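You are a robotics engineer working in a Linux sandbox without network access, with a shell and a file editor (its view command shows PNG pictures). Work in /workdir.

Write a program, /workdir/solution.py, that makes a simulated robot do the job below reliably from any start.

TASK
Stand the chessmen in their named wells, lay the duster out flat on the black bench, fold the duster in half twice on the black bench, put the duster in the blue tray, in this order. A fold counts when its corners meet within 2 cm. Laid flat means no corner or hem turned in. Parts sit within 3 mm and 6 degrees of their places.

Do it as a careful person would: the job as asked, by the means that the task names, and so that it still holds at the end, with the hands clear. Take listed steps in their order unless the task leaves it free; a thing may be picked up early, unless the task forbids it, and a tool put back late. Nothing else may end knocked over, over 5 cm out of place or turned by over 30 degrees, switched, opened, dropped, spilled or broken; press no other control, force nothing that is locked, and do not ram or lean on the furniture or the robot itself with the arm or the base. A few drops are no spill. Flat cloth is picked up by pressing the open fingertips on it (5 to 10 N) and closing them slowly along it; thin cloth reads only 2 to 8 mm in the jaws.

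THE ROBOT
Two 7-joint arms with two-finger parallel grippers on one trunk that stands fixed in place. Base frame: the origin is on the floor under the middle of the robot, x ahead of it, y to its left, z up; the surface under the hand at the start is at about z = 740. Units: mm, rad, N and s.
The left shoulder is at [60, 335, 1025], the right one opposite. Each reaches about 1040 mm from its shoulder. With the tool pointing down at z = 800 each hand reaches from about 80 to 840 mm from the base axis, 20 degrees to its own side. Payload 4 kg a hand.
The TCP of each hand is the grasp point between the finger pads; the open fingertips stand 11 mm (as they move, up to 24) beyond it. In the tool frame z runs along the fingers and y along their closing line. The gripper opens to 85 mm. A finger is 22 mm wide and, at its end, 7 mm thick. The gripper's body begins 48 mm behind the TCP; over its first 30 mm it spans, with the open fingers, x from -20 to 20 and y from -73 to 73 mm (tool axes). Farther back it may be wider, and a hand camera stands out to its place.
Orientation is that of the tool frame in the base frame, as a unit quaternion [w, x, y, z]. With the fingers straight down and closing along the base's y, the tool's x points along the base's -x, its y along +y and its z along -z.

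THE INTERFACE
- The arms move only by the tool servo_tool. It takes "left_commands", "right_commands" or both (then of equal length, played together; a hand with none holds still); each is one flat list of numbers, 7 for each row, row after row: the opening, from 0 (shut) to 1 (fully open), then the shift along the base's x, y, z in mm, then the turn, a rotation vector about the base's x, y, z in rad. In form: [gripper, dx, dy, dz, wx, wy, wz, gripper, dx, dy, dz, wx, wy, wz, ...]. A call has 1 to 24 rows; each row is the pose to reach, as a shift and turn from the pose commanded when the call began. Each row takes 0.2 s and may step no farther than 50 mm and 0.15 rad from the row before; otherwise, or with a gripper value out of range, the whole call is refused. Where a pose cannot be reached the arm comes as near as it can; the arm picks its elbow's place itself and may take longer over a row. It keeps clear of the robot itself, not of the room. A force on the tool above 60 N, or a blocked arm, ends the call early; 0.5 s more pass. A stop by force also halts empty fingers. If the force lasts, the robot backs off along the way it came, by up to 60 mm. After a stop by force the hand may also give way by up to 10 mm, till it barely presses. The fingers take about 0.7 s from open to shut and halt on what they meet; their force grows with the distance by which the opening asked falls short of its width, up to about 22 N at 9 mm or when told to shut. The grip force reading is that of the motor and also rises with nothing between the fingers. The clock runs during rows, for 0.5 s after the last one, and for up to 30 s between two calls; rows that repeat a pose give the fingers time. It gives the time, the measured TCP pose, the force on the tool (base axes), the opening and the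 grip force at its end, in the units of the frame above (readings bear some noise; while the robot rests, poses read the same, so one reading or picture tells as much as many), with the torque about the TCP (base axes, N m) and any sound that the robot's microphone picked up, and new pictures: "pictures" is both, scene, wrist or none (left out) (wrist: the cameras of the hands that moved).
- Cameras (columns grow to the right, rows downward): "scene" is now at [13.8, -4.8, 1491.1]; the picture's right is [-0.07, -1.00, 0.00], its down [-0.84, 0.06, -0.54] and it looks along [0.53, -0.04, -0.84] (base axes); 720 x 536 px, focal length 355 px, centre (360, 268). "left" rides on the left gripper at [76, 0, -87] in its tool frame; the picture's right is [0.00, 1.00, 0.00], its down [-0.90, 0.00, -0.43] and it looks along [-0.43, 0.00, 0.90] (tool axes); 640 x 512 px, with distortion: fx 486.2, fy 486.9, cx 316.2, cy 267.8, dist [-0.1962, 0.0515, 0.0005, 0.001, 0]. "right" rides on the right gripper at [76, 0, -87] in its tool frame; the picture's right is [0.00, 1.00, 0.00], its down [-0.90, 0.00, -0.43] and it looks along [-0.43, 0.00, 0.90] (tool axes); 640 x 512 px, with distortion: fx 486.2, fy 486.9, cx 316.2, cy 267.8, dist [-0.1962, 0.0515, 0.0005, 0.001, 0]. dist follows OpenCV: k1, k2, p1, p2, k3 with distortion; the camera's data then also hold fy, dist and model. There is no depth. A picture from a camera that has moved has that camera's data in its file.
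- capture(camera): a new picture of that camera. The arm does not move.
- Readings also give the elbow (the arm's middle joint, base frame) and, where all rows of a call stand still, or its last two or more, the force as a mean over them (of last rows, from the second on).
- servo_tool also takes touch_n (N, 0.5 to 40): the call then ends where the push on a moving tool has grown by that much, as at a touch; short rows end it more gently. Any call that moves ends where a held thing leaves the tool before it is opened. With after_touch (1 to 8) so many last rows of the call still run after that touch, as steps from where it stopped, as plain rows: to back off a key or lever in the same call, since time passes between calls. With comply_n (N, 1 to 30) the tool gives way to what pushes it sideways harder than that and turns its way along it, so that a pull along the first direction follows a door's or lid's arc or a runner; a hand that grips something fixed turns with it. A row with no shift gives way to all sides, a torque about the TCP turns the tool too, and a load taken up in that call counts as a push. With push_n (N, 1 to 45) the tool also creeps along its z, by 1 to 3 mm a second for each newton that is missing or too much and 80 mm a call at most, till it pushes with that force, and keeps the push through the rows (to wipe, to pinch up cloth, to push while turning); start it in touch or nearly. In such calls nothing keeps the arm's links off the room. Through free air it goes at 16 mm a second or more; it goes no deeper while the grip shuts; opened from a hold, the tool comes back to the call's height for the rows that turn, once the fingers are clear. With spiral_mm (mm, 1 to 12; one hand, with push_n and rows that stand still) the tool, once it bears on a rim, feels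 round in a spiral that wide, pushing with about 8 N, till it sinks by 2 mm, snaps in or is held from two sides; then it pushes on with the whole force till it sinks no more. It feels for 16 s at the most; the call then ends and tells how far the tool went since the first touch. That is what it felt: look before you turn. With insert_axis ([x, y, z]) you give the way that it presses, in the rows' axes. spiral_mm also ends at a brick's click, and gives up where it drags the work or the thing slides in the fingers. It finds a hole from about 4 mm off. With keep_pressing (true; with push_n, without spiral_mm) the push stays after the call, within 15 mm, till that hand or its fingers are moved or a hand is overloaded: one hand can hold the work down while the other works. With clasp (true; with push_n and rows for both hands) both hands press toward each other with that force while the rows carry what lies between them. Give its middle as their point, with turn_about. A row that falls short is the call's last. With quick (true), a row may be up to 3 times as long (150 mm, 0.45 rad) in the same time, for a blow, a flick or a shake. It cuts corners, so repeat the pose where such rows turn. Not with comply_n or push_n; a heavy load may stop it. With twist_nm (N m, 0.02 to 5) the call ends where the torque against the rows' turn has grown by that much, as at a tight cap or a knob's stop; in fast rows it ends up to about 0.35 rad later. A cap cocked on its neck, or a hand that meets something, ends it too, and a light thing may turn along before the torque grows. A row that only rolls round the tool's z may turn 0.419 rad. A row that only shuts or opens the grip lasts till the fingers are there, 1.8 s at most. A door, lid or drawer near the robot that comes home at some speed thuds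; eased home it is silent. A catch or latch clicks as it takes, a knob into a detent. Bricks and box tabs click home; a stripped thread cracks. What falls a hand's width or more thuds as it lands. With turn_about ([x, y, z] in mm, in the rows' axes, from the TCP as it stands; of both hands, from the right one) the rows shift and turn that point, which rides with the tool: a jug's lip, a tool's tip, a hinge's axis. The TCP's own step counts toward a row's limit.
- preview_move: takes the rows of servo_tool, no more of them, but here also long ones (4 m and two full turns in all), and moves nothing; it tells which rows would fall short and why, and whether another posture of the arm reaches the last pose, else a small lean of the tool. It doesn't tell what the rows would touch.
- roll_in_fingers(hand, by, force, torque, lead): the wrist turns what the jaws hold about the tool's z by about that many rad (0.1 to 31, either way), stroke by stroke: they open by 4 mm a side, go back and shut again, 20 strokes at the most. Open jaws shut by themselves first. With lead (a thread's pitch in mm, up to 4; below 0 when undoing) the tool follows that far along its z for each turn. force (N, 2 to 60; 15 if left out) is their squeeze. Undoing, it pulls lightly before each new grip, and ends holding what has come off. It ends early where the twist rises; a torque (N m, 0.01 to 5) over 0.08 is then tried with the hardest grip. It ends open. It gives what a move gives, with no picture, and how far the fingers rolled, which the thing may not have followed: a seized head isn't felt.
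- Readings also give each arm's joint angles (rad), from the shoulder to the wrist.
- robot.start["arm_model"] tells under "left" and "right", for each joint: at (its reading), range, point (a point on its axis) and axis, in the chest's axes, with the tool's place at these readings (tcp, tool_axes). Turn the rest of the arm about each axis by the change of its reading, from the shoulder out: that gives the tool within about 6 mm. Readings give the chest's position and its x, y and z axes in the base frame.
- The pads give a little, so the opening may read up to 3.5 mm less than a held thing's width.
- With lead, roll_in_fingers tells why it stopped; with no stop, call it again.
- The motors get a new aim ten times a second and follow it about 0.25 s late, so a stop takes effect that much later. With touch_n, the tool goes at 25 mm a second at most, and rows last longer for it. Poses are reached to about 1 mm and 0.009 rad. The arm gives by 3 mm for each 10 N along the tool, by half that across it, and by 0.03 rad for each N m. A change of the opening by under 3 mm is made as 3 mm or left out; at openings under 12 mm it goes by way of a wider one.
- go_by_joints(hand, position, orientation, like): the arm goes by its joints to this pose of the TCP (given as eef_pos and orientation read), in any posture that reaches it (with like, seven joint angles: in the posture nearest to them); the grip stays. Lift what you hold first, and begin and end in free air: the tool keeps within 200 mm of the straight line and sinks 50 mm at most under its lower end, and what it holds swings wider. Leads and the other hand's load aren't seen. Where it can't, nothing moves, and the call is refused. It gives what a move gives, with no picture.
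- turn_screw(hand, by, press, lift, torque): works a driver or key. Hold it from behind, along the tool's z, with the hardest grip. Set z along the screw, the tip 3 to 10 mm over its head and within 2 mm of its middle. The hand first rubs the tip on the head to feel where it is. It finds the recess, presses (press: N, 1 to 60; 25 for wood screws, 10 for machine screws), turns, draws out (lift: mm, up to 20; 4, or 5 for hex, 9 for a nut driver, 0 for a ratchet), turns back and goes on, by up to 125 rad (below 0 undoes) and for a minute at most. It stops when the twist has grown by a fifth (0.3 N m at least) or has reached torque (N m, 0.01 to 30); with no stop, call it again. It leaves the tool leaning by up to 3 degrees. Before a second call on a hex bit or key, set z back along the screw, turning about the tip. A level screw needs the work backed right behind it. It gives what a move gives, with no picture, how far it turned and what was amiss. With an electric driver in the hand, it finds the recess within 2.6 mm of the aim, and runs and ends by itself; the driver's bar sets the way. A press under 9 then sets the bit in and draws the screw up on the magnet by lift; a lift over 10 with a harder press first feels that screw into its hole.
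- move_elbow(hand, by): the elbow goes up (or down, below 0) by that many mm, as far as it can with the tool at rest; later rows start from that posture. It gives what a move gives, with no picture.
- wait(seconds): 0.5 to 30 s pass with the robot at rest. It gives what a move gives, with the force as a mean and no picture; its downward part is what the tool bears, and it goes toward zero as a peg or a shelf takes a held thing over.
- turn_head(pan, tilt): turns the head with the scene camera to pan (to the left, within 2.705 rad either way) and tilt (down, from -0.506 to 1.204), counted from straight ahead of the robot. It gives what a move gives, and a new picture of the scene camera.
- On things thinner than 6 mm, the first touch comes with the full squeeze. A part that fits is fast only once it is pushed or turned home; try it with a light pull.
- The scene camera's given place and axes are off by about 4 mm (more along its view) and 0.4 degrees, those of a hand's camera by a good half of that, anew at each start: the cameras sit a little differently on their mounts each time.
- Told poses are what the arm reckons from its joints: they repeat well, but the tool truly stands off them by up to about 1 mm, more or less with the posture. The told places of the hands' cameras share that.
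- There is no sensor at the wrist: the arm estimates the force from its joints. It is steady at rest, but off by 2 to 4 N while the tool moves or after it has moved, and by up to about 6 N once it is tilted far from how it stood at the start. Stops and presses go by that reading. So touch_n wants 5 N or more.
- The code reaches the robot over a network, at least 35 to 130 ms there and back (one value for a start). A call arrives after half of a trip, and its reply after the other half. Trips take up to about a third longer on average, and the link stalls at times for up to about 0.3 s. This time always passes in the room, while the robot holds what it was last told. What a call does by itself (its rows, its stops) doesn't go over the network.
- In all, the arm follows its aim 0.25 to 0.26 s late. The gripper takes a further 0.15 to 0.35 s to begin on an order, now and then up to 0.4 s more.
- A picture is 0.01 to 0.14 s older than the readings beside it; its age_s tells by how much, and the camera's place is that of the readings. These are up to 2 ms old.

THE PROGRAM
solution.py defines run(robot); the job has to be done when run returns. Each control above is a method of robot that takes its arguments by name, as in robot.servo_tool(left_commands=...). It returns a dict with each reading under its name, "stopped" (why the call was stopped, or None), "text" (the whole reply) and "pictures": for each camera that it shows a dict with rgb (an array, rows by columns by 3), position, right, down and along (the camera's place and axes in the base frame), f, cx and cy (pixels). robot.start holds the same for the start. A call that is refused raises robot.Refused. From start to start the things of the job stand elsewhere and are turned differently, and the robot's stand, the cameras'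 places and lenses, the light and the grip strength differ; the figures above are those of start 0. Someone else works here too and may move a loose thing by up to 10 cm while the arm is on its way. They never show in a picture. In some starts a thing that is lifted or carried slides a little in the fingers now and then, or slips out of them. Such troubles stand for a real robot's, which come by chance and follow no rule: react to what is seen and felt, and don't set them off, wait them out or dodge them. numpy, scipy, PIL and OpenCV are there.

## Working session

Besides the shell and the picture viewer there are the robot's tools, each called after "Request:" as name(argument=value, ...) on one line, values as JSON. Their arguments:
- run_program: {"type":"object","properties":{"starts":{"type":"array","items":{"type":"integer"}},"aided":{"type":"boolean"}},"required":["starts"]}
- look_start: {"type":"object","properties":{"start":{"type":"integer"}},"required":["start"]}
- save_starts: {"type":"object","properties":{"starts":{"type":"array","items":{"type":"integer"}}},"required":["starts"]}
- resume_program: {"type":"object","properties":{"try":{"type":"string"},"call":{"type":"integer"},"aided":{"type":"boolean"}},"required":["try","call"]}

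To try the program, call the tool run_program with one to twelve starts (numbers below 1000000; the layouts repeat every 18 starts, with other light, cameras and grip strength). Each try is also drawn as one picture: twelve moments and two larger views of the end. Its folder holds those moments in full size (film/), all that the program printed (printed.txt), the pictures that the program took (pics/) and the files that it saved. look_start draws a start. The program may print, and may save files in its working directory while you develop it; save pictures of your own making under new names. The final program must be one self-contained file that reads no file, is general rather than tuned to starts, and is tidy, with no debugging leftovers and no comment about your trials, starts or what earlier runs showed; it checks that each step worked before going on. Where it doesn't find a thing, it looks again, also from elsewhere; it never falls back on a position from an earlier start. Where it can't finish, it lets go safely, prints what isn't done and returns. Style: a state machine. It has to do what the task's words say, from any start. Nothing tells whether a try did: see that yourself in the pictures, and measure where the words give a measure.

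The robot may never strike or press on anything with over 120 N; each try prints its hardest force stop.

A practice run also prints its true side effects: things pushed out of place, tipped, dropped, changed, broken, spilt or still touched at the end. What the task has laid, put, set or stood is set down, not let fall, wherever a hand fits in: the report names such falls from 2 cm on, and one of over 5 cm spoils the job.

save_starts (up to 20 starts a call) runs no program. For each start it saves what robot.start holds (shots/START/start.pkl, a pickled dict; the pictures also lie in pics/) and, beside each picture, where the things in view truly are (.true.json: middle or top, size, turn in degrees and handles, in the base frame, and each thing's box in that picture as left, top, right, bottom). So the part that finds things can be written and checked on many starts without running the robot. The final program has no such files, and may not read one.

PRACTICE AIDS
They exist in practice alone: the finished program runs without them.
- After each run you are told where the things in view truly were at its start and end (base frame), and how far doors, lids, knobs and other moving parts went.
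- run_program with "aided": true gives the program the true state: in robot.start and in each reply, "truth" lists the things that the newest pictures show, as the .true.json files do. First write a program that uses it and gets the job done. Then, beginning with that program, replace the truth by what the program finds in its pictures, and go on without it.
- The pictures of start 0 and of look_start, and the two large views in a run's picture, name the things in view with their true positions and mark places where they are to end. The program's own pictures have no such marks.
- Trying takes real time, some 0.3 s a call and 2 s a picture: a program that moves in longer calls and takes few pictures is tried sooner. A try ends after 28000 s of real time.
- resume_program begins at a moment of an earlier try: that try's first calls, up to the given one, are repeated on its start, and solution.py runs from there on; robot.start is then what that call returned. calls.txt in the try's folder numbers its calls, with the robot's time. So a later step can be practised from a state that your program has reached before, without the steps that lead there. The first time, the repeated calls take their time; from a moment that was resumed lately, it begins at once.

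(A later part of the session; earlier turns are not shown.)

View /workdir/runs/061_start0/film.png

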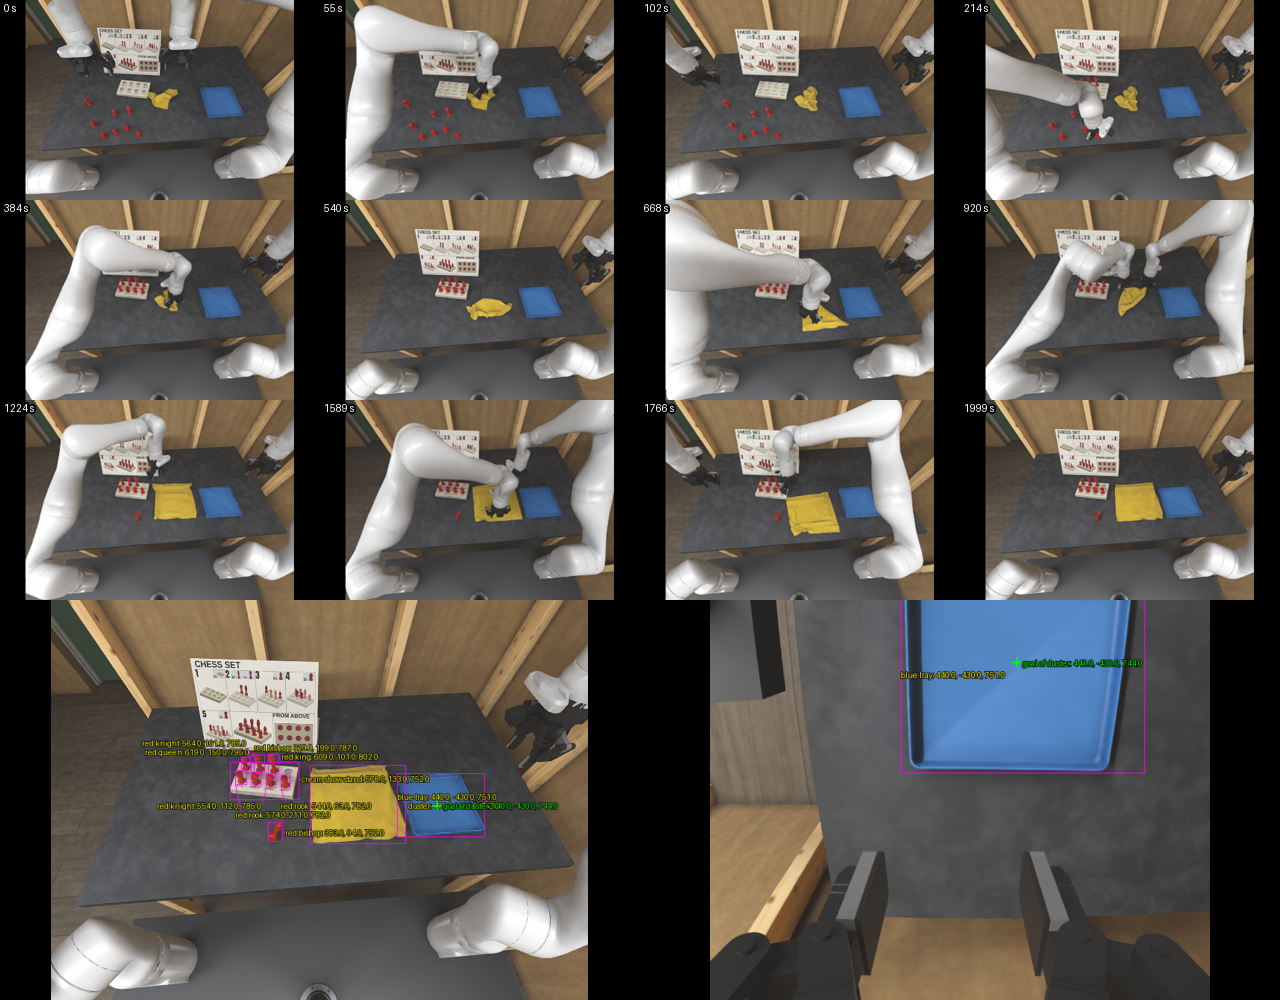

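```bash
cd /workdir && sed -n 622,646p runs/061_start0/trace.txt | cut -c1-260; grep -n "^STATE\| spread\|fit in\|stretched" runs/061_start0/log.txt | sed -n 45,110p | cut -c1-200; sed -n 640p runs/061_start0/trace.txt; ls runs/061_start0 runs/061_start0/film; cat runs/061_start0/printed.txt
```

```text
622 1039.2 capture camera=right |l 269.2 4.8 870.2 F -0.3 -1.2 1.1 o 48.0 q 1.0 0.4 -0.0 2.0 0.0 0.7 -0.1 |r 418.2 -154.7 870.8 F 0.5 -1.0 1.0 o 48.0 q 0.3 0.5 -0.2 1.9 0.2 0.8 -1.5 
623 1040.6 servo_t |l 269.3 4.0 795.9 F 0.5 -0.5 2.5 o 48.0 q 1.0 0.6 -0.0 2.0 0.0 0.5 -0.1 |r 417.7 -155.0 795.9 F 0.3 -0.5 2.3 o 48.0 q 0.3 0.6 -0.2 2.0 0.2 0.6 -1.5 
624 1041.8 servo_t |l 269.7 5.2 766.9 F -0.3 -0.6 2.0 o 48.0 q 1.0 0.6 -0.0 2.1 0.0 0.4 -0.1 |r 417.9 -155.3 766.7 F -0.3 -1.9 0.1 o 48.0 q 0.3 0.7 -0.2 2.0 0.2 0.5 -1.5 
625 1044.0 servo_t push_n=7.0 |l 269.6 4.8 763.4 F 0.4 0.1 7.1 o 48.0 q 1.0 0.7 -0.0 2.1 0.0 0.4 -0.1 |r 418.5 -154.9 762.3 F -1.1 -2.3 7.8 o 48.4 q 0.3 0.7 -0.1 2.0 0.2 0.5 -1.5 
626 1051.8 servo_t push_n=7.0 |l 270.8 3.2 766.3 F 0.1 -0.8 6.4 o 5.6 q 1.0 0.6 -0.0 2.1 0.0 0.4 -0.1 |r 418.4 -154.4 765.5 F 0.2 -2.8 5.6 o 2.0 q 0.3 0.7 -0.2 2.0 0.2 0.5 -1.5 
627 1053.1 servo_t |l 270.0 4.3 793.3 F 0.5 -1.3 1.4 o 2.4 q 1.0 0.6 -0.0 2.0 0.0 0.5 -0.1 |r 417.0 -154.5 793.2 F -0.1 -0.5 -1.3 o 2.0 q 0.3 0.6 -0.2 2.0 0.2 0.5 -1.5 
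628 1056.8 servo_t |l 324.9 -44.5 1144.6 F 0.6 -0.6 2.1 o 2.4 q 0.9 0.4 -0.1 1.1 0.0 1.7 0.6 |r 323.5 -260.5 1143.7 F 0.1 -1.0 0.4 o 2.0 q 0.1 -0.1 -0.1 1.6 -0.0 1.6 -1.9 
629 1057.6 servo_t |l 325.1 -42.0 1144.5 F 0.3 -1.0 1.6 o 2.4 q 0.9 0.4 -0.1 1.1 0.0 1.7 0.6 |r 324.1 -263.1 1143.3 F -1.1 -1.5 -0.3 o 2.0 q 0.1 -0.1 -0.1 1.6 -0.0 1.6 -1.9 
630 1058.4 servo_t |l 324.8 -38.3 1144.0 F 0.1 -1.7 1.4 o 2.4 q 0.9 0.3 -0.1 1.1 0.0 1.7 0.7 |r 323.8 -266.1 1143.5 F 0.2 -0.8 -0.9 o 2.0 q 0.1 -0.1 -0.1 1.6 -0.0 1.6 -1.8 
631 1059.1 servo_t |l 324.9 -36.9 1144.6 F 0.8 -3.9 1.4 o 2.4 q 0.9 0.3 -0.1 1.1 0.0 1.7 0.7 |r 324.5 -268.3 1143.4 F 0.5 2.0 0.0 o 2.0 q 0.1 -0.1 -0.1 1.6 -0.0 1.6 -1.8 
632 1059.9 servo_t |l 324.7 -35.0 1144.8 F 1.2 -6.4 1.4 o 2.4 q 0.9 0.3 -0.1 1.1 0.0 1.7 0.7 |r 324.4 -269.7 1143.6 F 1.4 6.4 1.2 o 2.0 q 0.1 -0.1 -0.1 1.6 -0.0 1.6 -1.8 
633 1060.7 servo_t |l 323.9 -35.6 1144.1 F 0.8 -4.8 1.8 o 2.4 q 0.9 0.3 -0.1 1.1 0.0 1.7 0.7 |r 323.1 -268.4 1144.4 F 1.0 4.4 1.6 o 2.0 q 0.1 -0.1 -0.1 1.6 -0.0 1.6 -1.8 
634 1064.0 servo_t quick=True |l 324.2 -35.7 1143.8 F 1.3 -5.5 1.0 o 2.4 q 0.9 0.3 -0.1 1.1 0.1 1.7 0.6 |r 323.1 -268.3 1144.1 F 1.5 2.9 -0.1 o 2.0 q 0.1 -0.1 -0.1 1.6 -0.0 1.6 -1.8 
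635 1068.6 servo_t |l 251.4 -36.6 809.4 F -0.3 -4.0 1.7 o 2.4 q 1.0 0.6 -0.2 1.9 0.2 0.6 0.4 |r 254.4 -266.7 809.5 F -0.6 1.3 1.1 o 2.0 q 0.1 0.4 -0.3 2.4 0.2 0.6 -2.2 
636 1072.0 servo_t |l 556.5 -35.6 775.7 F 1.6 -3.0 3.7 o 2.4 q 0.6 1.0 -0.2 1.1 0.2 1.0 0.9 |r 555.5 -268.4 775.3 F -1.0 2.9 0.1 o 2.0 q -0.0 0.8 -0.2 1.7 0.3 0.7 -2.0 
637 1074.1 servo_t push_n=5.0 |l 556.1 -36.1 772.9 F 1.4 -2.9 4.0 o 2.4 q 0.6 1.0 -0.2 1.1 0.2 1.0 0.9 |r 555.6 -268.5 765.2 F -0.8 1.1 6.0 o 2.0 q -0.0 0.8 -0.2 1.7 0.3 0.7 -2.0 
638 1076.1 servo_t push_n=5.0 |l 600.1 -30.4 771.1 F -0.9 -4.6 2.1 o 48.0 q 0.5 1.1 -0.2 1.0 0.2 1.1 1.0 |r 599.5 -273.3 762.6 F -0.3 3.6 3.9 o 48.8 q -0.0 0.9 -0.2 1.5 0.2 0.8 -1.9 
639 1077.7 servo_t |l 599.0 -29.9 909.6 F 1.6 -5.4 0.5 o 48.0 q 0.5 0.9 -0.2 0.8 0.2 1.4 1.0 |r 599.6 -273.7 900.5 F -0.6 1.9 0.4 o 48.4 q -0.0 0.7 -0.3 1.4 0.2 1.1 -1.9 
640 1079.6 servo_t |l 569.6 32.7 930.8 F 3.3 2.4 3.8 o 48.0 q 0.4 0.7 -0.2 1.2 0.1 1.2 0.7 |r 590.8 -228.7 902.9 F 0.8 -2.7 0.1 o 85.2 q -0.0 0.7 -0.3 1.4 0.1 1.1 -1.8 stopped in row 5 (right hand): the force on the tool passed its limit 
641 1083.6 servo_t |l 376.9 554.0 1060.0 F 0.6 -0.9 1.8 o 48.0 q -0.6 0.2 0.0 1.6 -0.0 1.4 2.2 |r 590.2 -226.3 903.1 F -0.1 -1.0 0.2 o 85.2 q -0.0 0.7 -0.3 1.4 0.1 1.1 -1.8 
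642 1088.2 servo_t |l 376.8 554.1 1060.0 F 0.7 -0.1 1.5 o 48.0 q -0.6 0.2 0.0 1.6 -0.0 1.4 2.2 |r 414.7 -437.6 1034.5 F 1.1 -0.5 0.7 o 85.2 q -1.1 0.3 -1.1 1.7 0.3 1.3 1.0 
643 1089.6 servo_t |l 376.8 553.9 1060.1 F 0.6 0.0 1.4 o 48.0 q -0.6 0.2 0.0 1.6 -0.0 1.4 2.2 |r 379.9 -479.8 1060.4 F 0.1 -1.1 0.8 o 85.2 q -1.4 0.3 -1.3 1.7 0.3 1.4 1.6 
644 1093.7 go_by_j hand=right |l 376.8 553.8 1060.2 F 1.2 -0.3 1.8 o 48.0 q -0.6 0.2 0.0 1.6 -0.0 1.4 2.2 |r 379.6 -480.3 1060.1 F -0.2 -0.7 0.5 o 85.2 q -0.5 0.1 -0.0 1.7 0.0 1.3 2.0 
645 1094.8 turn_he pan=-0.08314123188844123 tilt=0.9999109566446079 |l 376.8 553.7 1060.3 F 1.2 -0.4 1.8 o 48.0 q -0.6 0.2 0.0 1.6 -0.0 1.4 2.2 |r 379.7 -480.0 1059.8 F -0.3 -0.7 0.5 o 85.2 q -0.5 0.1 -0.0 1.7 0.0 1.3 2.0 
646 1099.0 servo_t |l 449.4 380.6 1000.6 F 0.4 -2.1 1.5 o 48.0 q -0.1 0.1 -0.0 1.9 0.0 0.9 0.0 |r 563.7 -190.1 1067.9 F -0.8 -0.2 1.8 o 85.2 q -0.2 0.4 -0.1 1.4 -0.6 1.3 1.3 
175:STATE release t 319.9 rt 421.22
177:STATE choose t 322.5 rt 425.07
179:STATE take t 322.5 rt 425.33
184:STATE carry t 333.2 rt 439.82
187:STATE seat t 336.1 rt 446.56
190:STATE release t 341.0 rt 454.77
192:STATE choose t 343.6 rt 459.04
193:STATE inspect t 343.6 rt 459.04
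204:STATE find_duster t 346.7 rt 463.92
207:STATE examine t 363.9 rt 483.61
217:STATE spread t 371.9 rt 496.19
218: spread 18.42 1.65 c+ ([393.0, -146.0], 8.1)
221:  fit in 0/0 0.0
222:STATE examine t 414.1 rt 687.17
232:STATE spread t 421.0 rt 700.3
233: spread 18.55 1.68 c+ ([441.0, -245.0], 8.5)
236:  fit in 0/0 0.0
237:STATE examine t 466.1 rt 864.01
247:STATE spread t 474.2 rt 878.32
248: spread 7.99 2.11 cc- ([580.0, -179.0], 0.5) ([334.0, -93.0], 12.4)
253:  stretched 220.41 3.35 3.6 2.0
255:STATE find_duster t 517.0 rt 1056.96
260:STATE examine t 540.0 rt 1082.52
269:STATE spread t 550.8 rt 1098.38
270: spread 14.01 1.14 cc- ([443.0, -250.0], 8.7) ([438.0, 44.0], 12.8)
275:  stretched 237.9 4.15 4.0 2.4
276:  fit in 14/50 216.25
277:STATE examine t 597.2 rt 1288.77
295:STATE spread t 611.5 rt 1315.4
296: spread 8.91 3.2 cc+ ([352.0, -80.0], 0.7) ([543.0, -279.0], 7.6)
300:  stretched 198.25 3.65 3.6 2.0
301:  fit in 0/0 197.11
302:STATE examine t 653.3 rt 1469.49
310:STATE spread t 662.1 rt 1484.97
311: spread 12.78 2.09 cc- ([276.0, -47.0], 5.8) ([496.0, -84.0], 10.8)
315:  stretched 153.9 5.4 4.0 3.2
316:  fit in 0/0 151.0
317:STATE examine t 707.3 rt 1676.43
331:STATE spread t 724.6 rt 1702.38
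332: spread 3.98 2.25 CC- ([611.0, -291.0], 9.4) ([598.0, -56.0], 2.9)
336:  stretched 218.8 3.35 2.0 2.8
337:  fit in 0/0 217.95
338:STATE examine t 769.7 rt 1869.99
354:STATE spread t 788.7 rt 1901.41
355: spread 12.56 1.77 cc- ([610.0, -42.0], 6.1) ([593.0, -299.0], 11.3)
360:  stretched 170.1 4.6 3.2 2.8
361:  fit in 0/0 168.01
362:STATE examine t 832.0 rt 2069.03
376:STATE spread t 849.6 rt 2098.47
377: spread 14.41 1.85 cc- ([612.0, -60.0], 9.5) ([587.0, -320.0], 14.3)
381:  stretched 186.1 3.4 3.2 2.4
382:  fit in 0/0 185.2
383:STATE examine t 893.9 rt 2282.35
393:STATE spread t 901.9 rt 2296.51
394: spread 15.8 1.66 cc- ([592.0, -282.0], 10.6) ([587.0, -25.0], 17.7)
398:  stretched 194.51 5.79 3.6 2.4
399:  fit in 0/0 191.22
400:STATE examine t 948.0 rt 2469.78
409:STATE spread t 959.5 rt 2488.18
410: spread 15.52 2.78 cc+ ([563.0, -284.0], 10.8) ([414.0, -26.0], 18.0)
416:  stretched 272.21 4.0 2.8 3.2
417:  fit in 21/0 270.71
418:STATE examine t 1011.0 rt 2677.93
435:STATE spread t 1030.0 rt 2704.92
436: spread 1.69 1.24 CC- ([457.0, -144.0], 1.2) ([288.0, 40.0], 8.4)
440:  stretched 234.7 6.4 2.4 2.0
640 1079.6 servo_t |l 569.6 32.7 930.8 F 3.3 2.4 3.8 o 48.0 q 0.4 0.7 -0.2 1.2 0.1 1.2 0.7 |r 590.8 -228.7 902.9 F 0.8 -2.7 0.1 o 85.2 q -0.0 0.7 -0.3 1.4 0.1 1.1 -1.8 stopped in row 5 (right hand): the force on the tool passed its limit 
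runs/061_start0:
calls.txt
film
film.png
log.txt
pics
printed.txt
scan00.pkl
scan00.png
scan01.pkl
scan01.png
scan02.pkl
scan02.png
scan03.pkl
scan03.png
scan04.pkl
scan04.png
scan05.pkl
scan05.png
scan06.pkl
scan06.png
scan07.pkl
scan07.png
scan08.pkl
scan08.png
scan09.pkl
scan09.png
scan10.pkl
scan10.png
scan11.pkl
scan11.png
scan12.pkl
scan12.png
scan13.pkl
scan13.png
scan14.pkl
scan14.png
scan15.pkl
scan15.png
scan16.pkl
scan16.png
scan17.pkl
scan17.png
scan18.pkl
scan18.png
scan19.pkl
scan19.png
scan20.pkl
scan20.png
scan21.pkl
scan21.png
scan22.pkl
scan22.png
scan23.pkl
scan23.png
scan24.pkl
scan24.png
scan25.pkl
scan25.png
scan26.pkl
scan26.png
scan27.pkl
scan27.png
scan28.pkl
scan28.png
scan29.pkl
scan29.png
scan30.pkl
scan30.png
scan31.pkl
scan31.png
scan32.pkl
scan32.png
scan33.pkl
scan33.png
solution.py
states.txt
trace.txt

runs/061_start0/film:
00_0s.png
01_55s.png
02_102s.png
03_214s.png
04_384s.png
05_540s.png
06_668s.png
07_920s.png
08_1224s.png
09_1589s.png
10_1766s.png
11_1999s.png
seated 8 False duster False gap 389.89 t 1999.2 rt 4532.9
```

```bash
cd /workdir && cat src/b_arm.py src/g_hand.py
```

```text
# ---------------------------------------------------------------- arms

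FULL_OPENING = 85.0
UPPER_ARM, FOREARM, WRIST_TO_TCP = 421.0, 314.4, 309.5
ROWS_PER_CALL = 20


def fingertip_reach(opening):
    """How far the fingertips stand beyond the TCP at this opening."""
    return np.interp(opening, [0, 20, 43, 65, 85], [24.0, 23.6, 21.6, 17.5, 11.0])


class Arm:
    """One arm: its readings, what it can reach, and straight paths for it."""

    def __init__(self, body, name):
        self.body, self.name = body, name
        self.side = 1 if name == 'left' else -1
        self.shoulder = np.array([60.0, 335.0 * self.side, 1025.0])
        self.grip = min(self.opening, FULL_OPENING)

    def reading(self, key):
        return np.array(self.body.readings[f'{self.name}_{key}'], float)

    @property
    def position(self):
        return self.reading('eef_pos')

    @property
    def frame(self):
        return Rotation.from_quat(np.roll(self.reading('orientation'), -1)).as_matrix()

    @property
    def opening(self):
        return float(self.reading('opening'))

    @property
    def fingertips(self):
        return self.position + fingertip_reach(self.opening) * self.frame[:, 2]

    @property
    def roll(self):
        return np.pi - self.side * self.reading('joint angles')[6]

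    def posture(self, position, frame):
        """With the elbow up: shoulder-to-wrist span, wrist bend, wrist roll (0..2 pi), and the
        upper arm's bearing and rise."""
        reach = np.asarray(position, float) - WRIST_TO_TCP * frame[:, 2] - self.shoulder
        span = np.linalg.norm(reach)
        cos_rise = (UPPER_ARM ** 2 + span ** 2 - FOREARM ** 2) / (2 * UPPER_ARM * span)
        rise = np.arccos(np.clip(cos_rise, -1, 1)) + np.arcsin(reach[2] / span)
        elbow = UPPER_ARM * np.append(np.cos(rise) * unit(reach[:2]), np.sin(rise))
        forearm = unit(reach - elbow)
        hinge = unit(np.cross(forearm, frame[:, 2]))
        bend = np.arccos(np.clip(forearm @ frame[:, 2], -1, 1))
        roll = np.arctan2(-hinge @ frame[:, 0], hinge @ frame[:, 1]) % (2 * np.pi)
        return span, bend, roll, bearing(reach), rise

    def can_reach(self, position, frame):
        span, bend, roll, _, _ = self.posture(position, frame)
        return 256 < span < 718 and 0.25 < bend < 1.95 and abs(roll - np.pi) < 2.85

    def strain(self, position, frame):
        """Zero for an easy pose, one at the limit of a joint; an upright upper arm adds a little."""
        span, bend, roll, _, rise = self.posture(position, frame)
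        return max(0, (span - 640) / 75, (330 - span) / 70, (bend - 1.6) / 0.35, (0.6 - bend) / 0.35,
                   (abs(roll - np.pi) - 1.9) / 0.8, min((rise - 1.25) / 0.35, 0.7))

    def high_elbow(self, position, frame):
        _, _, _, toward, rise = self.posture(position, frame)
        return self.shoulder + UPPER_ARM * np.append(np.cos(rise) * heading(toward), np.sin(rise))

    def links(self, position, frame):
        """Points along the arm and the hand, and at the camera, with the elbow up."""
        elbow = self.high_elbow(position, frame)
        wrist, steps = position - WRIST_TO_TCP * frame[:, 2], np.linspace(0, 1, 9)[:, None]
        bumps = position + np.array([(50, 0, -105), (45, 0, -160), (0, 25, -70), (0, -25, -70)]) @ frame.T
        return np.concatenate([elbow + 0.5 * steps[::2] * (self.shoulder - elbow), elbow + steps * (wrist - elbow),
                               wrist + 0.7 * steps * (position - wrist), bumps])

    def raise_elbow(self):
        """Swings the elbow up, out of the other arm's way, if it has drifted aside."""
        if np.linalg.norm(self.reading('elbow') - self.high_elbow(self.position, self.frame)) > 45:
            before=self.reading('elbow') #DBG
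            self.body.call('move_elbow', hand=self.name, by=150)
            flog('  elbow',self.name,before,self.reading('elbow'),self.high_elbow(self.position, self.frame)) #DBG

    def straighten(self):
        """Brings the elbow back up if the arm has wound itself into an odd posture."""
        joints = self.reading('joint angles')
        span, bend, roll, toward, rise = self.posture(self.position, self.frame)
        if max(abs(joints[0] + self.side * toward), abs(joints[2]), abs(joints[4])) > 1.3:
            elbow = np.arccos(np.clip((span ** 2 - UPPER_ARM ** 2 - FOREARM ** 2) / (2 * UPPER_ARM * FOREARM), -1, 1))
            like = [-self.side * toward, np.pi / 2 - rise, 0, elbow, 0, bend, self.side * (np.pi - roll)]
            flog('straighten',self.name,joints,np.array(like)) #DBG
            self.body.call('go_by_joints', hand=self.name, position=self.position.tolist(),
                           orientation=self.reading('orientation').tolist(), like=[float(q) for q in like])

    def path(self, waypoints, step=45.0, start=None):
        """Rows (grip, position, frame) through waypoints (position, frame), either may be None.

        The wrist turns the way round that keeps its last joint in range.
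        """
        position, frame, roll = self.position if start is None else start, self.frame, self.roll
        swing, yaw = swing_and_yaw(frame)
        toward = bearing(position - WRIST_TO_TCP * frame[:, 2] - self.reading('elbow'))
        rows = []
        for goal, goal_frame in waypoints:
            goal = position if goal is None else np.asarray(goal, float)
            keep_frame = goal_frame is None
            goal_frame = frame if keep_frame else goal_frame
            goal_swing, goal_yaw = swing_and_yaw(goal_frame)
            _, _, goal_roll, goal_toward, _ = self.posture(goal, goal_frame)
            expected = 0.0 if keep_frame else goal_roll - roll + wrap(goal_toward - toward)
            yaw_change = expected + wrap(goal_yaw - yaw - expected)
            swing_change = np.linalg.norm(goal_swing - swing)
            count = int(np.ceil(max(np.linalg.norm(goal - position) / step,
                                    (abs(yaw_change) + swing_change) / 0.14, 1)))
            for t in np.arange(1, count + 1) / count:
                between = turn(swing + t * (goal_swing - swing)) @ tool_frame(yaw + t * yaw_change)
                rows.append((self.grip, position + t * (goal - position), between))
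            roll += yaw_change - wrap(goal_toward - toward)
            position, frame, swing, yaw, toward = goal, goal_frame, goal_swing, goal_yaw, goal_toward
        return rows

    def move(self, *waypoints, step=45.0, grip=None):
        if grip is not None:
            self.grip = grip
        self.body.play({self: self.path(waypoints, step)})

    def shift(self, by, step=45.0, **options):
        """A straight move relative to the commanded pose. Tells whether it was stopped."""
        count = int(np.clip(np.ceil(np.linalg.norm(by) / step), 1, 24))
        rows = [[self.grip / FULL_OPENING, *np.multiply(by, (k + 1) / count), 0, 0, 0]
                for k in range(count)]
        return self.body.servo({self: rows}, **options)

    def set_grip(self, opening, rows=1, **options):
        steps = np.linspace(self.grip, opening, rows + 1)[1:]
        self.grip = opening
        self.body.servo({self: [[g / FULL_OPENING, 0, 0, 0, 0, 0, 0] for g in steps]}, **options)


class Body:
    """The robot: both arms, the head and the cameras."""

    def __init__(self, robot):
        self.robot = robot
        self.readings = dict(robot.start)
        self.left, self.right = Arm(self, 'left'), Arm(self, 'right')
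        self.arms = (self.left, self.right)
        self.mount_errors = {}

    def call(self, control, **arguments):
        try:
            reply = getattr(self.robot, control)(**arguments)
        except self.robot.Refused as refusal:
            raise Setback(f'{control} was refused: {refusal}') from refusal
        self.readings.update(reply)
        trace(self,control,arguments) #DBG
        return reply

    def servo(self, rows_by_arm, **options):
        commands = {f'{arm.name}_commands': [float(v) for row in rows for v in row]
                    for arm, rows in rows_by_arm.items()}
        return bool(self.call('servo_tool', **commands, **options)['stopped'])

    def play(self, paths, tolerance=8.0):
        """Plays the arms' paths together, and raises a Setback if one does not get there."""
        count = max(len(path) for path in paths.values())
        bases = {arm: (arm.position, arm.frame) for arm in paths}
        for first in range(0, count, ROWS_PER_CALL):
            rows = {arm: [] for arm in paths}
            for arm, path in paths.items():
                origin, origin_frame = bases[arm]
                for k in range(first, min(first + ROWS_PER_CALL, count)):
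                    grip, position, frame = path[min(k, len(path) - 1)]
                    rows[arm].append([grip / FULL_OPENING, *(position - origin),
                                      *rotvec_of(frame @ origin_frame.T)])
                arm.grip, bases[arm] = grip, (position, frame)
            stopped = self.servo(rows)
            for arm, (position, frame) in bases.items():
                if (np.linalg.norm(arm.position - position) > tolerance
                        or np.linalg.norm(rotvec_of(frame @ arm.frame.T)) > 0.08):
                    why = self.readings['stopped'] if stopped else 'out of reach'
                    flog('short',arm.name,arm.position,position,rotvec_of(frame @ arm.frame.T)*57,arm.reading('joint angles'),self.readings['stopped']) #DBG
                    raise Setback(f'the {arm.name} hand did not arrive: {why}')

    def other(self, arm):
        return self.left if arm is self.right else self.right

    def gap_between(self, poses):
        """How near the middle lines of the two arms come, given a pose for each."""
        left, right = (arm.links(*poses[arm]) for arm in self.arms)
        return np.linalg.norm(left[:, None] - right, axis=2).min()

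    def look(self, camera):
        picture = self.call('capture', camera=camera)['pictures'][camera]
        return View(picture, self.mount_errors.get(camera))

    def aim_head(self, point):
        """Turns the head toward a point and returns its view."""
        pan = bearing(point)
        tilt = min(np.arctan2(1490.0 - point[2], np.hypot(point[0], point[1])), 1.2)
        return View(self.call('turn_head', pan=pan, tilt=float(tilt))['pictures']['scene'])


# ---------------------------------------------------------------- the hand's shape

def finger_boxes(opening):
    """Boxes (low and high corner, tool frame) around the pads, fingers and their links."""
    tip, pad = fingertip_reach(opening), opening / 2
    one_side = [((-11, pad, tip - 38), (11, pad + 7.5, tip)),
                ((-8, pad, tip - 38), (8, pad + 13, tip - 5)),
                ((-18, max(pad - 6, 0), tip - 44), (18, pad + 24, tip - 37)),
                ((-18, max(pad - 6, 0), tip - 52), (18, pad + 32, tip - 44)),
                ((-20, max(pad - 20, 0), tip - 60), (20, min(pad + 36, 74), tip - 52)),
                ((-20, max(pad - 20, 0), tip - 68), (20, min(pad + 40, 74), tip - 60)),
                ((-20, 0, tip - 78), (20, min(pad + 46, 74), tip - 68)),
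                ((-20, 0, -100), (20, 63 + 0.12 * opening, tip - 78))]
    other_side = [((a[0], -b[1], a[2]), (b[0], -a[1], b[2])) for a, b in one_side]
    return np.array(one_side + other_side, float)


WRIST_BOXES = np.array([((-38, -38, -150), (38, 38, -85)), ((-52, -20, -128), (0, 20, -80)),
                        ((30, -24, -128), (100, 24, -76)), ((0, -48, -195), (90, 48, -125)),
                        ((-48, -48, -360), (48, 48, -150))], float)


def hand_boxes(opening):
    return np.concatenate([finger_boxes(opening), WRIST_BOXES])


def hand_clearance(position, frame, opening, points):
    """The least distance from the hand to any of the points."""
    local = (points - position) @ frame
    local = local[(np.abs(local[:, :2]).max(1) < 140) & (local[:, 2] < 65)]
    if len(local) == 0:
        return 40.0
    boxes = hand_boxes(opening)
    outside = np.maximum(np.maximum(boxes[:, 0] - local[:, None], local[:, None] - boxes[:, 1]), 0)
    return min(float(np.sqrt((outside ** 2).sum(2).min())), 40.0)


def hand_corners(position, frame, boxes):
    return [position + block(*box.T) @ frame.T for box in boxes]


def lowest_point(position, frame, opening):
    boxes = hand_boxes(opening)
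    return position[2] + np.minimum(boxes[:, 0] * frame[2], boxes[:, 1] * frame[2]).sum(1).min()


def fingers_in(view, arm):
    """The pixels of a hand's own camera that its fingers cover."""
    parts = hand_corners(arm.position, arm.frame, finger_boxes(max(arm.opening, 0))[[0, 1, 2, 3, 8, 9, 10, 11]])
    return grow(silhouette(view, parts), 8)


def arms_in(view, arms):
    """The pixels that these arms cover in the view of a camera that they do not carry."""
    parts = []
    for arm in arms:
        joints = [arm.shoulder - 170 * UP, arm.shoulder, arm.reading('elbow'),
                  arm.position - WRIST_TO_TCP * arm.frame[:, 2]]
        for a, b in zip(joints, joints[1:]):
            parts += [ball(62, a + t * (b - a)) for t in np.linspace(0, 1, 12)]
        parts += hand_corners(arm.position, arm.frame, hand_boxes(arm.opening))
    ahead = [part for part in parts if ((part - view.position) @ view.axes[:, 2]).min() > 10]
    return grow(silhouette(view, ahead), 3)


# ---------------------------------------------------------------- the other things on the bench

LEAFLET_WIDTH, LEAFLET_DEPTH, LEAFLET_HEIGHT = 420.0, 195.0, 265.0
BENCH_PLAN = Plan((150, -860), (1150, 860), 4.0)


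def white_mask(view, hidden):
    """Bright, nearly colourless pixels."""
    colours, pale = channels(view), paleness(view)
    under = view.sample(pale, at_height(BENCH_PLAN.points[40:130, 110:320], BENCH_Z))
    return (pale > np.median(under) + 0.45) & (colours.min(0) > 0.68 * colours.max(0)) & ~hidden


class Leaflet:
    """The tent card at the back of the bench, given by the ends of its front foot."""

    def __init__(self, right_end, left_end):
        along = unit(left_end - right_end)
        spare = max(LEAFLET_WIDTH - np.linalg.norm(left_end - right_end), 0) + 5
        start, back = right_end - spare * along, -left_of(along)
        length = np.linalg.norm(left_end - right_end) + 2 * spare
        u, v = np.meshgrid(np.linspace(0, length, 36), np.linspace(0, LEAFLET_DEPTH, 41))
        rise = LEAFLET_HEIGHT * (1 - np.abs(2 * v / LEAFLET_DEPTH - 1))
        sheet = at_height(start + u[..., None] * along + v[..., None] * back, BENCH_Z + rise)
        self.points = sheet.reshape(-1, 3)
        self.solid = sheet[::20, ::35].reshape(-1, 3)


def find_leaflet(view, hidden):
    """Finds the straight front foot of the largest white thing."""
    white = cleaned(white_mask(view, hidden), 40)
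    face = BENCH_PLAN.of(view, white) > 0.5
    face = cv2.morphologyEx(face.astype(np.uint8), cv2.MORPH_CLOSE, np.ones((5, 5))) > 0
    face[:75] = False
    found = blobs(face, 1500)
    if not found:
        return None
    columns = np.unique(found[0][:, 0])
    foot = BENCH_PLAN.places([(c, found[0][found[0][:, 0] == c, 1].min()) for c in columns])
    lines = [np.abs((foot - a) @ left_of(unit(b - a))) < 5
             for a, b in itertools.combinations(foot[::5], 2) if abs(bearing(b - a) - np.pi / 2) < 0.8]
    if not lines:
        return None
    on_line = foot[max(lines, key=np.sum)]
    return Leaflet(on_line[0], on_line[-1])


def red_spots(view, mask):
    """Rough places of the red things in a mask; a long blob gives one for each end."""
    spots = []
    for pixels in blobs(mask, 12):
        places = view.on_plane(pixels, BENCH_Z + 25)[:, :2]
        area = len(pixels) * (np.linalg.norm(view.on_plane(pixels[0], BENCH_Z) - view.position) / view.f) ** 2
        if area > 250 and 150 < places[:, 0].mean() < 900 and abs(places[:, 1].mean()) < 800:
            spots.append(places.mean(0))
    return spots
```

```bash
cd /workdir && sed -n 440,470p runs/061_start0/log.txt | cut -c1-250; grep -n "^64[0-9] \|^65[0-9] " runs/061_start0/calls.txt | cut -c1-260; ls runs/061_start0/pics | grep scene; sed -n 646,660p runs/061_start0/trace.txt | cut -c1-230
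```

```text
  stretched 234.7 6.4 2.4 2.0
  fit in 0/0 230.8
STATE examine t 1077.7 rt 2837.78
scan by right 0.73
short right [590.8, -228.7, 902.9] [329.6, -99.5, 1067.5] [-32.4, -21.5, 31.3] [-0.0, 0.7, -0.3, 1.4, 0.1, 1.1, -1.8] stopped in row 5 (right hand): the force on the tool passed its limit at 60 N (the readings are from after the stop); the commanded 
straighten right [-1.4, 0.3, -1.3, 1.7, 0.3, 1.4, 1.6] [-0.4, 0.1, 0.0, 1.7, 0.0, 1.3, 2.0]
scan by right 0.64
scan 19 area 0.5 floor -0.18 true 0.5 [[625.0, -8.0, 744.0], [532.0, -232.0, 741.0], [437.0, -48.0, 748.0], [612.0, 66.0, 782.0]] t 1104.0 rt 2869.78
   tip [424.6, -16.8] 3.75 [0.08, 0.0, 0.22, 8.65, 4.94] 
   tip [533.1, -229.6] 5.39 [0.4, 0.0, 0.51, 4.92, 4.28] true
   tip [631.2, -12.3] 11.06 [0.15, 1.7, 1.51, 26.69, 19.39] 
   tip [582.7, 101.6] 14.84 [-0.52, 1.2, 0.86, 57.65, 17.18] 
   tip [594.9, 81.2] 15.45 [0.47, 1.39, 1.39, 56.35, 21.73] 
  untidy 0 [-4.61, 10.05, 3.05, 2.51, 3.53, 5.86, 56.36] [242.3, 182.4, 208.8, 202.1]
STATE spread t 1104.0 rt 2869.94
 spread 3.09 3.34 CH+ ([425.0, -17.0], 3.8) ([520.0, -214.0], 2.2)
  elbow left [227.1, 106.9, 1341.0] [242.1, 129.0, 1346.0] [263.4, 155.6, 1347.0]
  moved? 0.07 110936
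  pinched left [464.5, -22.3] 48 4.0
  pinched right [544.9, -186.8] 48 2.4
  stretched 204.07 5.35 4.0 2.4
  fit in 0/0 201.23
STATE examine t 1152.3 rt 2985.53
scan by right 0.76
scan 20 area 0.83 floor -0.48 true 0.81 [[532.0, -288.0, 741.0], [295.0, -266.0, 740.0], [258.0, -61.0, 743.0], [517.0, -3.0, 741.0]] t 1160.1 rt 2997.2
   tip [530.8, -287.0] 1.27 [-0.02, 0.16, 0.29, 2.08, 3.29] true
   tip [259.8, -25.6] 1.92 [-0.0, 0.03, 0.42, 2.52, 4.54] 
   tip [517.4, -5.2] 9.17 [-0.24, 2.64, 0.68, 10.62, 20.49] true
   tip [298.2, -276.5] 14.71 [0.81, 0.0, 0.7, 7.04, 27.99] 
   tip [263.7, -204.9] 15.3 [0.93, 1.0, 1.04, 5.9, 13.35] 
  untidy 0 [-0.37, 3.81, 4.0, 2.74, 1.54, 2.02, 21.26] [259.2, 253.5, 251.0, 288.9]
640:640 1079.6 s servo_tool
641:641 1083.6 s servo_tool
642:642 1088.2 s servo_tool
643:643 1089.6 s servo_tool
644:644 1093.7 s go_by_joints
645:645 1094.8 s turn_head
646:646 1099.0 s servo_tool
647:647 1099.1 s capture
648:648 1100.7 s servo_tool
649:649 1100.7 s capture
650:650 1102.3 s servo_tool
651:651 1102.4 s capture
652:652 1104.0 s servo_tool
653:653 1104.0 s capture
654:654 1112.0 s servo_tool
655:655 1112.8 s servo_tool
656:656 1116.2 s servo_tool
657:657 1117.4 s move_elbow
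658:658 1117.5 s capture
659:659 1119.0 s servo_tool
000_scene.json
000_scene.png
004_scene.json
004_scene.png
005_scene.json
005_scene.png
006_scene.json
006_scene.png
020_scene.json
020_scene.png
021_scene.json
021_scene.png
053_scene.json
053_scene.png
054_scene.json
054_scene.png
226_scene.json
226_scene.png
275_scene.json
275_scene.png
279_scene.json
279_scene.png
368_scene.json
368_scene.png
369_scene.json
369_scene.png
373_scene.json
373_scene.png
697_scene.json
697_scene.png
646 1099.0 servo_t |l 449.4 380.6 1000.6 F 0.4 -2.1 1.5 o 48.0 q -0.1 0.1 -0.0 1.9 0.0 0.9 0.0 |r 563.7 -190.1 1067.9 F -0.8 -0.2 1.8 o 85.2 q -0.2 0.4 -0.1 1.4 -0.6 1.3 1.3 
647 1099.0 capture camera=right |l 449.4 380.6 1000.6 F 0.4 -2.1 1.5 o 48.0 q -0.1 0.1 -0.0 1.9 0.0 0.9 0.0 |r 563.7 -190.1 1067.9 F -0.8 -0.2 1.8 o 85.2 q -0.2 0.4 -0.1 1.4 -0.6 1.3 1.3 
648 1100.7 servo_t |l 449.5 381.8 1000.3 F 0.3 -1.3 1.5 o 48.0 q -0.1 0.1 -0.0 1.9 0.0 0.9 0.0 |r 594.3 -94.3 1076.1 F -0.6 0.2 1.5 o 85.2 q 0.2 0.6 -0.1 0.9 -0.3 1.6 0.9 
649 1100.7 capture camera=right |l 449.5 381.8 1000.3 F 0.3 -1.3 1.5 o 48.0 q -0.1 0.1 -0.0 1.9 0.0 0.9 0.0 |r 594.3 -94.3 1076.1 F -0.6 0.2 1.5 o 85.2 q 0.2 0.6 -0.1 0.9 -0.3 1.6 0.9 
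650 1102.3 servo_t |l 449.5 381.3 1000.3 F 0.4 -1.6 1.2 o 48.0 q -0.1 0.1 -0.0 1.9 0.0 0.9 0.0 |r 500.0 -70.2 1076.8 F 0.7 -0.8 0.5 o 85.2 q 0.3 0.3 -0.1 1.5 -0.1 1.1 1.0 
651 1102.3 capture camera=right |l 449.5 381.3 1000.3 F 0.4 -1.6 1.2 o 48.0 q -0.1 0.1 -0.0 1.9 0.0 0.9 0.0 |r 500.0 -70.2 1076.8 F 0.7 -0.8 0.5 o 85.2 q 0.3 0.3 -0.1 1.5 -0.1 1.1 1.0 
652 1104.0 servo_t |l 449.5 381.0 1000.5 F 1.1 -1.2 1.2 o 48.0 q -0.1 0.1 -0.0 1.9 0.0 0.9 0.0 |r 478.7 -166.9 1067.6 F 1.6 -0.5 1.9 o 85.2 q -0.3 0.2 -0.4 1.8 -0.6 1.0 1.7 
653 1104.0 capture camera=right |l 449.5 381.0 1000.5 F 1.1 -1.2 1.2 o 48.0 q -0.1 0.1 -0.0 1.9 0.0 0.9 0.0 |r 478.7 -166.9 1067.6 F 1.6 -0.5 1.9 o 85.2 q -0.3 0.2 -0.4 1.8 -0.6 1.0 1.7 
654 1112.0 servo_t |l 449.4 381.2 1000.5 F 1.6 -0.8 1.3 o 48.0 q -0.1 0.1 -0.0 1.9 0.0 0.9 0.0 |r 542.4 -186.2 880.0 F 0.2 -1.0 0.5 o 48.4 q 0.4 0.6 0.2 1.6 -0.2 1.0 -0.8 
655 1112.8 servo_t |l 449.5 381.2 1000.4 F 2.0 -0.6 1.3 o 48.0 q -0.1 0.1 -0.0 1.9 0.0 0.9 0.0 |r 545.5 -187.1 870.9 F 0.4 -0.4 -0.7 o 48.4 q 0.5 0.6 0.3 1.6 -0.2 1.0 -0.9 
656 1116.2 servo_t |l 464.2 -23.3 870.4 F 1.1 -1.2 0.9 o 48.0 q 0.9 0.7 0.4 1.4 -0.3 1.0 -2.3 |r 545.1 -186.9 870.9 F 0.4 -1.0 -0.3 o 48.4 q 0.5 0.6 0.3 1.6 -0.2 1.0 -0.9 
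657 1117.4 move_el hand=left by=150 |l 464.1 -22.8 870.9 F 0.0 -0.1 1.4 o 48.0 q 0.9 0.7 0.2 1.4 -0.2 1.0 -2.4 |r 545.2 -186.9 870.9 F 0.5 -1.2 -0.3 o 48.4 q 0.5 0.6 0.3 1.6 -0.2 1.0 -0.9 
658 1117.4 capture camera=left |l 464.1 -22.8 870.9 F 0.0 -0.1 1.4 o 48.0 q 0.9 0.7 0.2 1.4 -0.2 1.0 -2.4 |r 545.2 -186.9 870.9 F 0.5 -1.2 -0.3 o 48.4 q 0.5 0.6 0.3 1.6 -0.2 1.0 -0.9 
659 1119.0 servo_t |l 464.4 -21.6 795.2 F 0.9 -1.6 0.6 o 48.0 q 0.8 0.8 0.2 1.5 -0.2 0.8 -2.4 |r 544.6 -186.5 794.9 F 0.1 -0.1 1.0 o 48.4 q 0.4 0.8 0.3 1.6 -0.2 0.8 -0.8 
660 1120.3 servo_t |l 465.0 -22.0 767.0 F 0.6 -0.5 2.6 o 48.0 q 0.8 0.9 0.2 1.5 -0.2 0.8 -2.4 |r 544.3 -186.9 766.4 F 0.4 -1.0 2.5 o 48.4 q 0.4 0.8 0.2 1.6 -0.3 0.7 -0.8 
```

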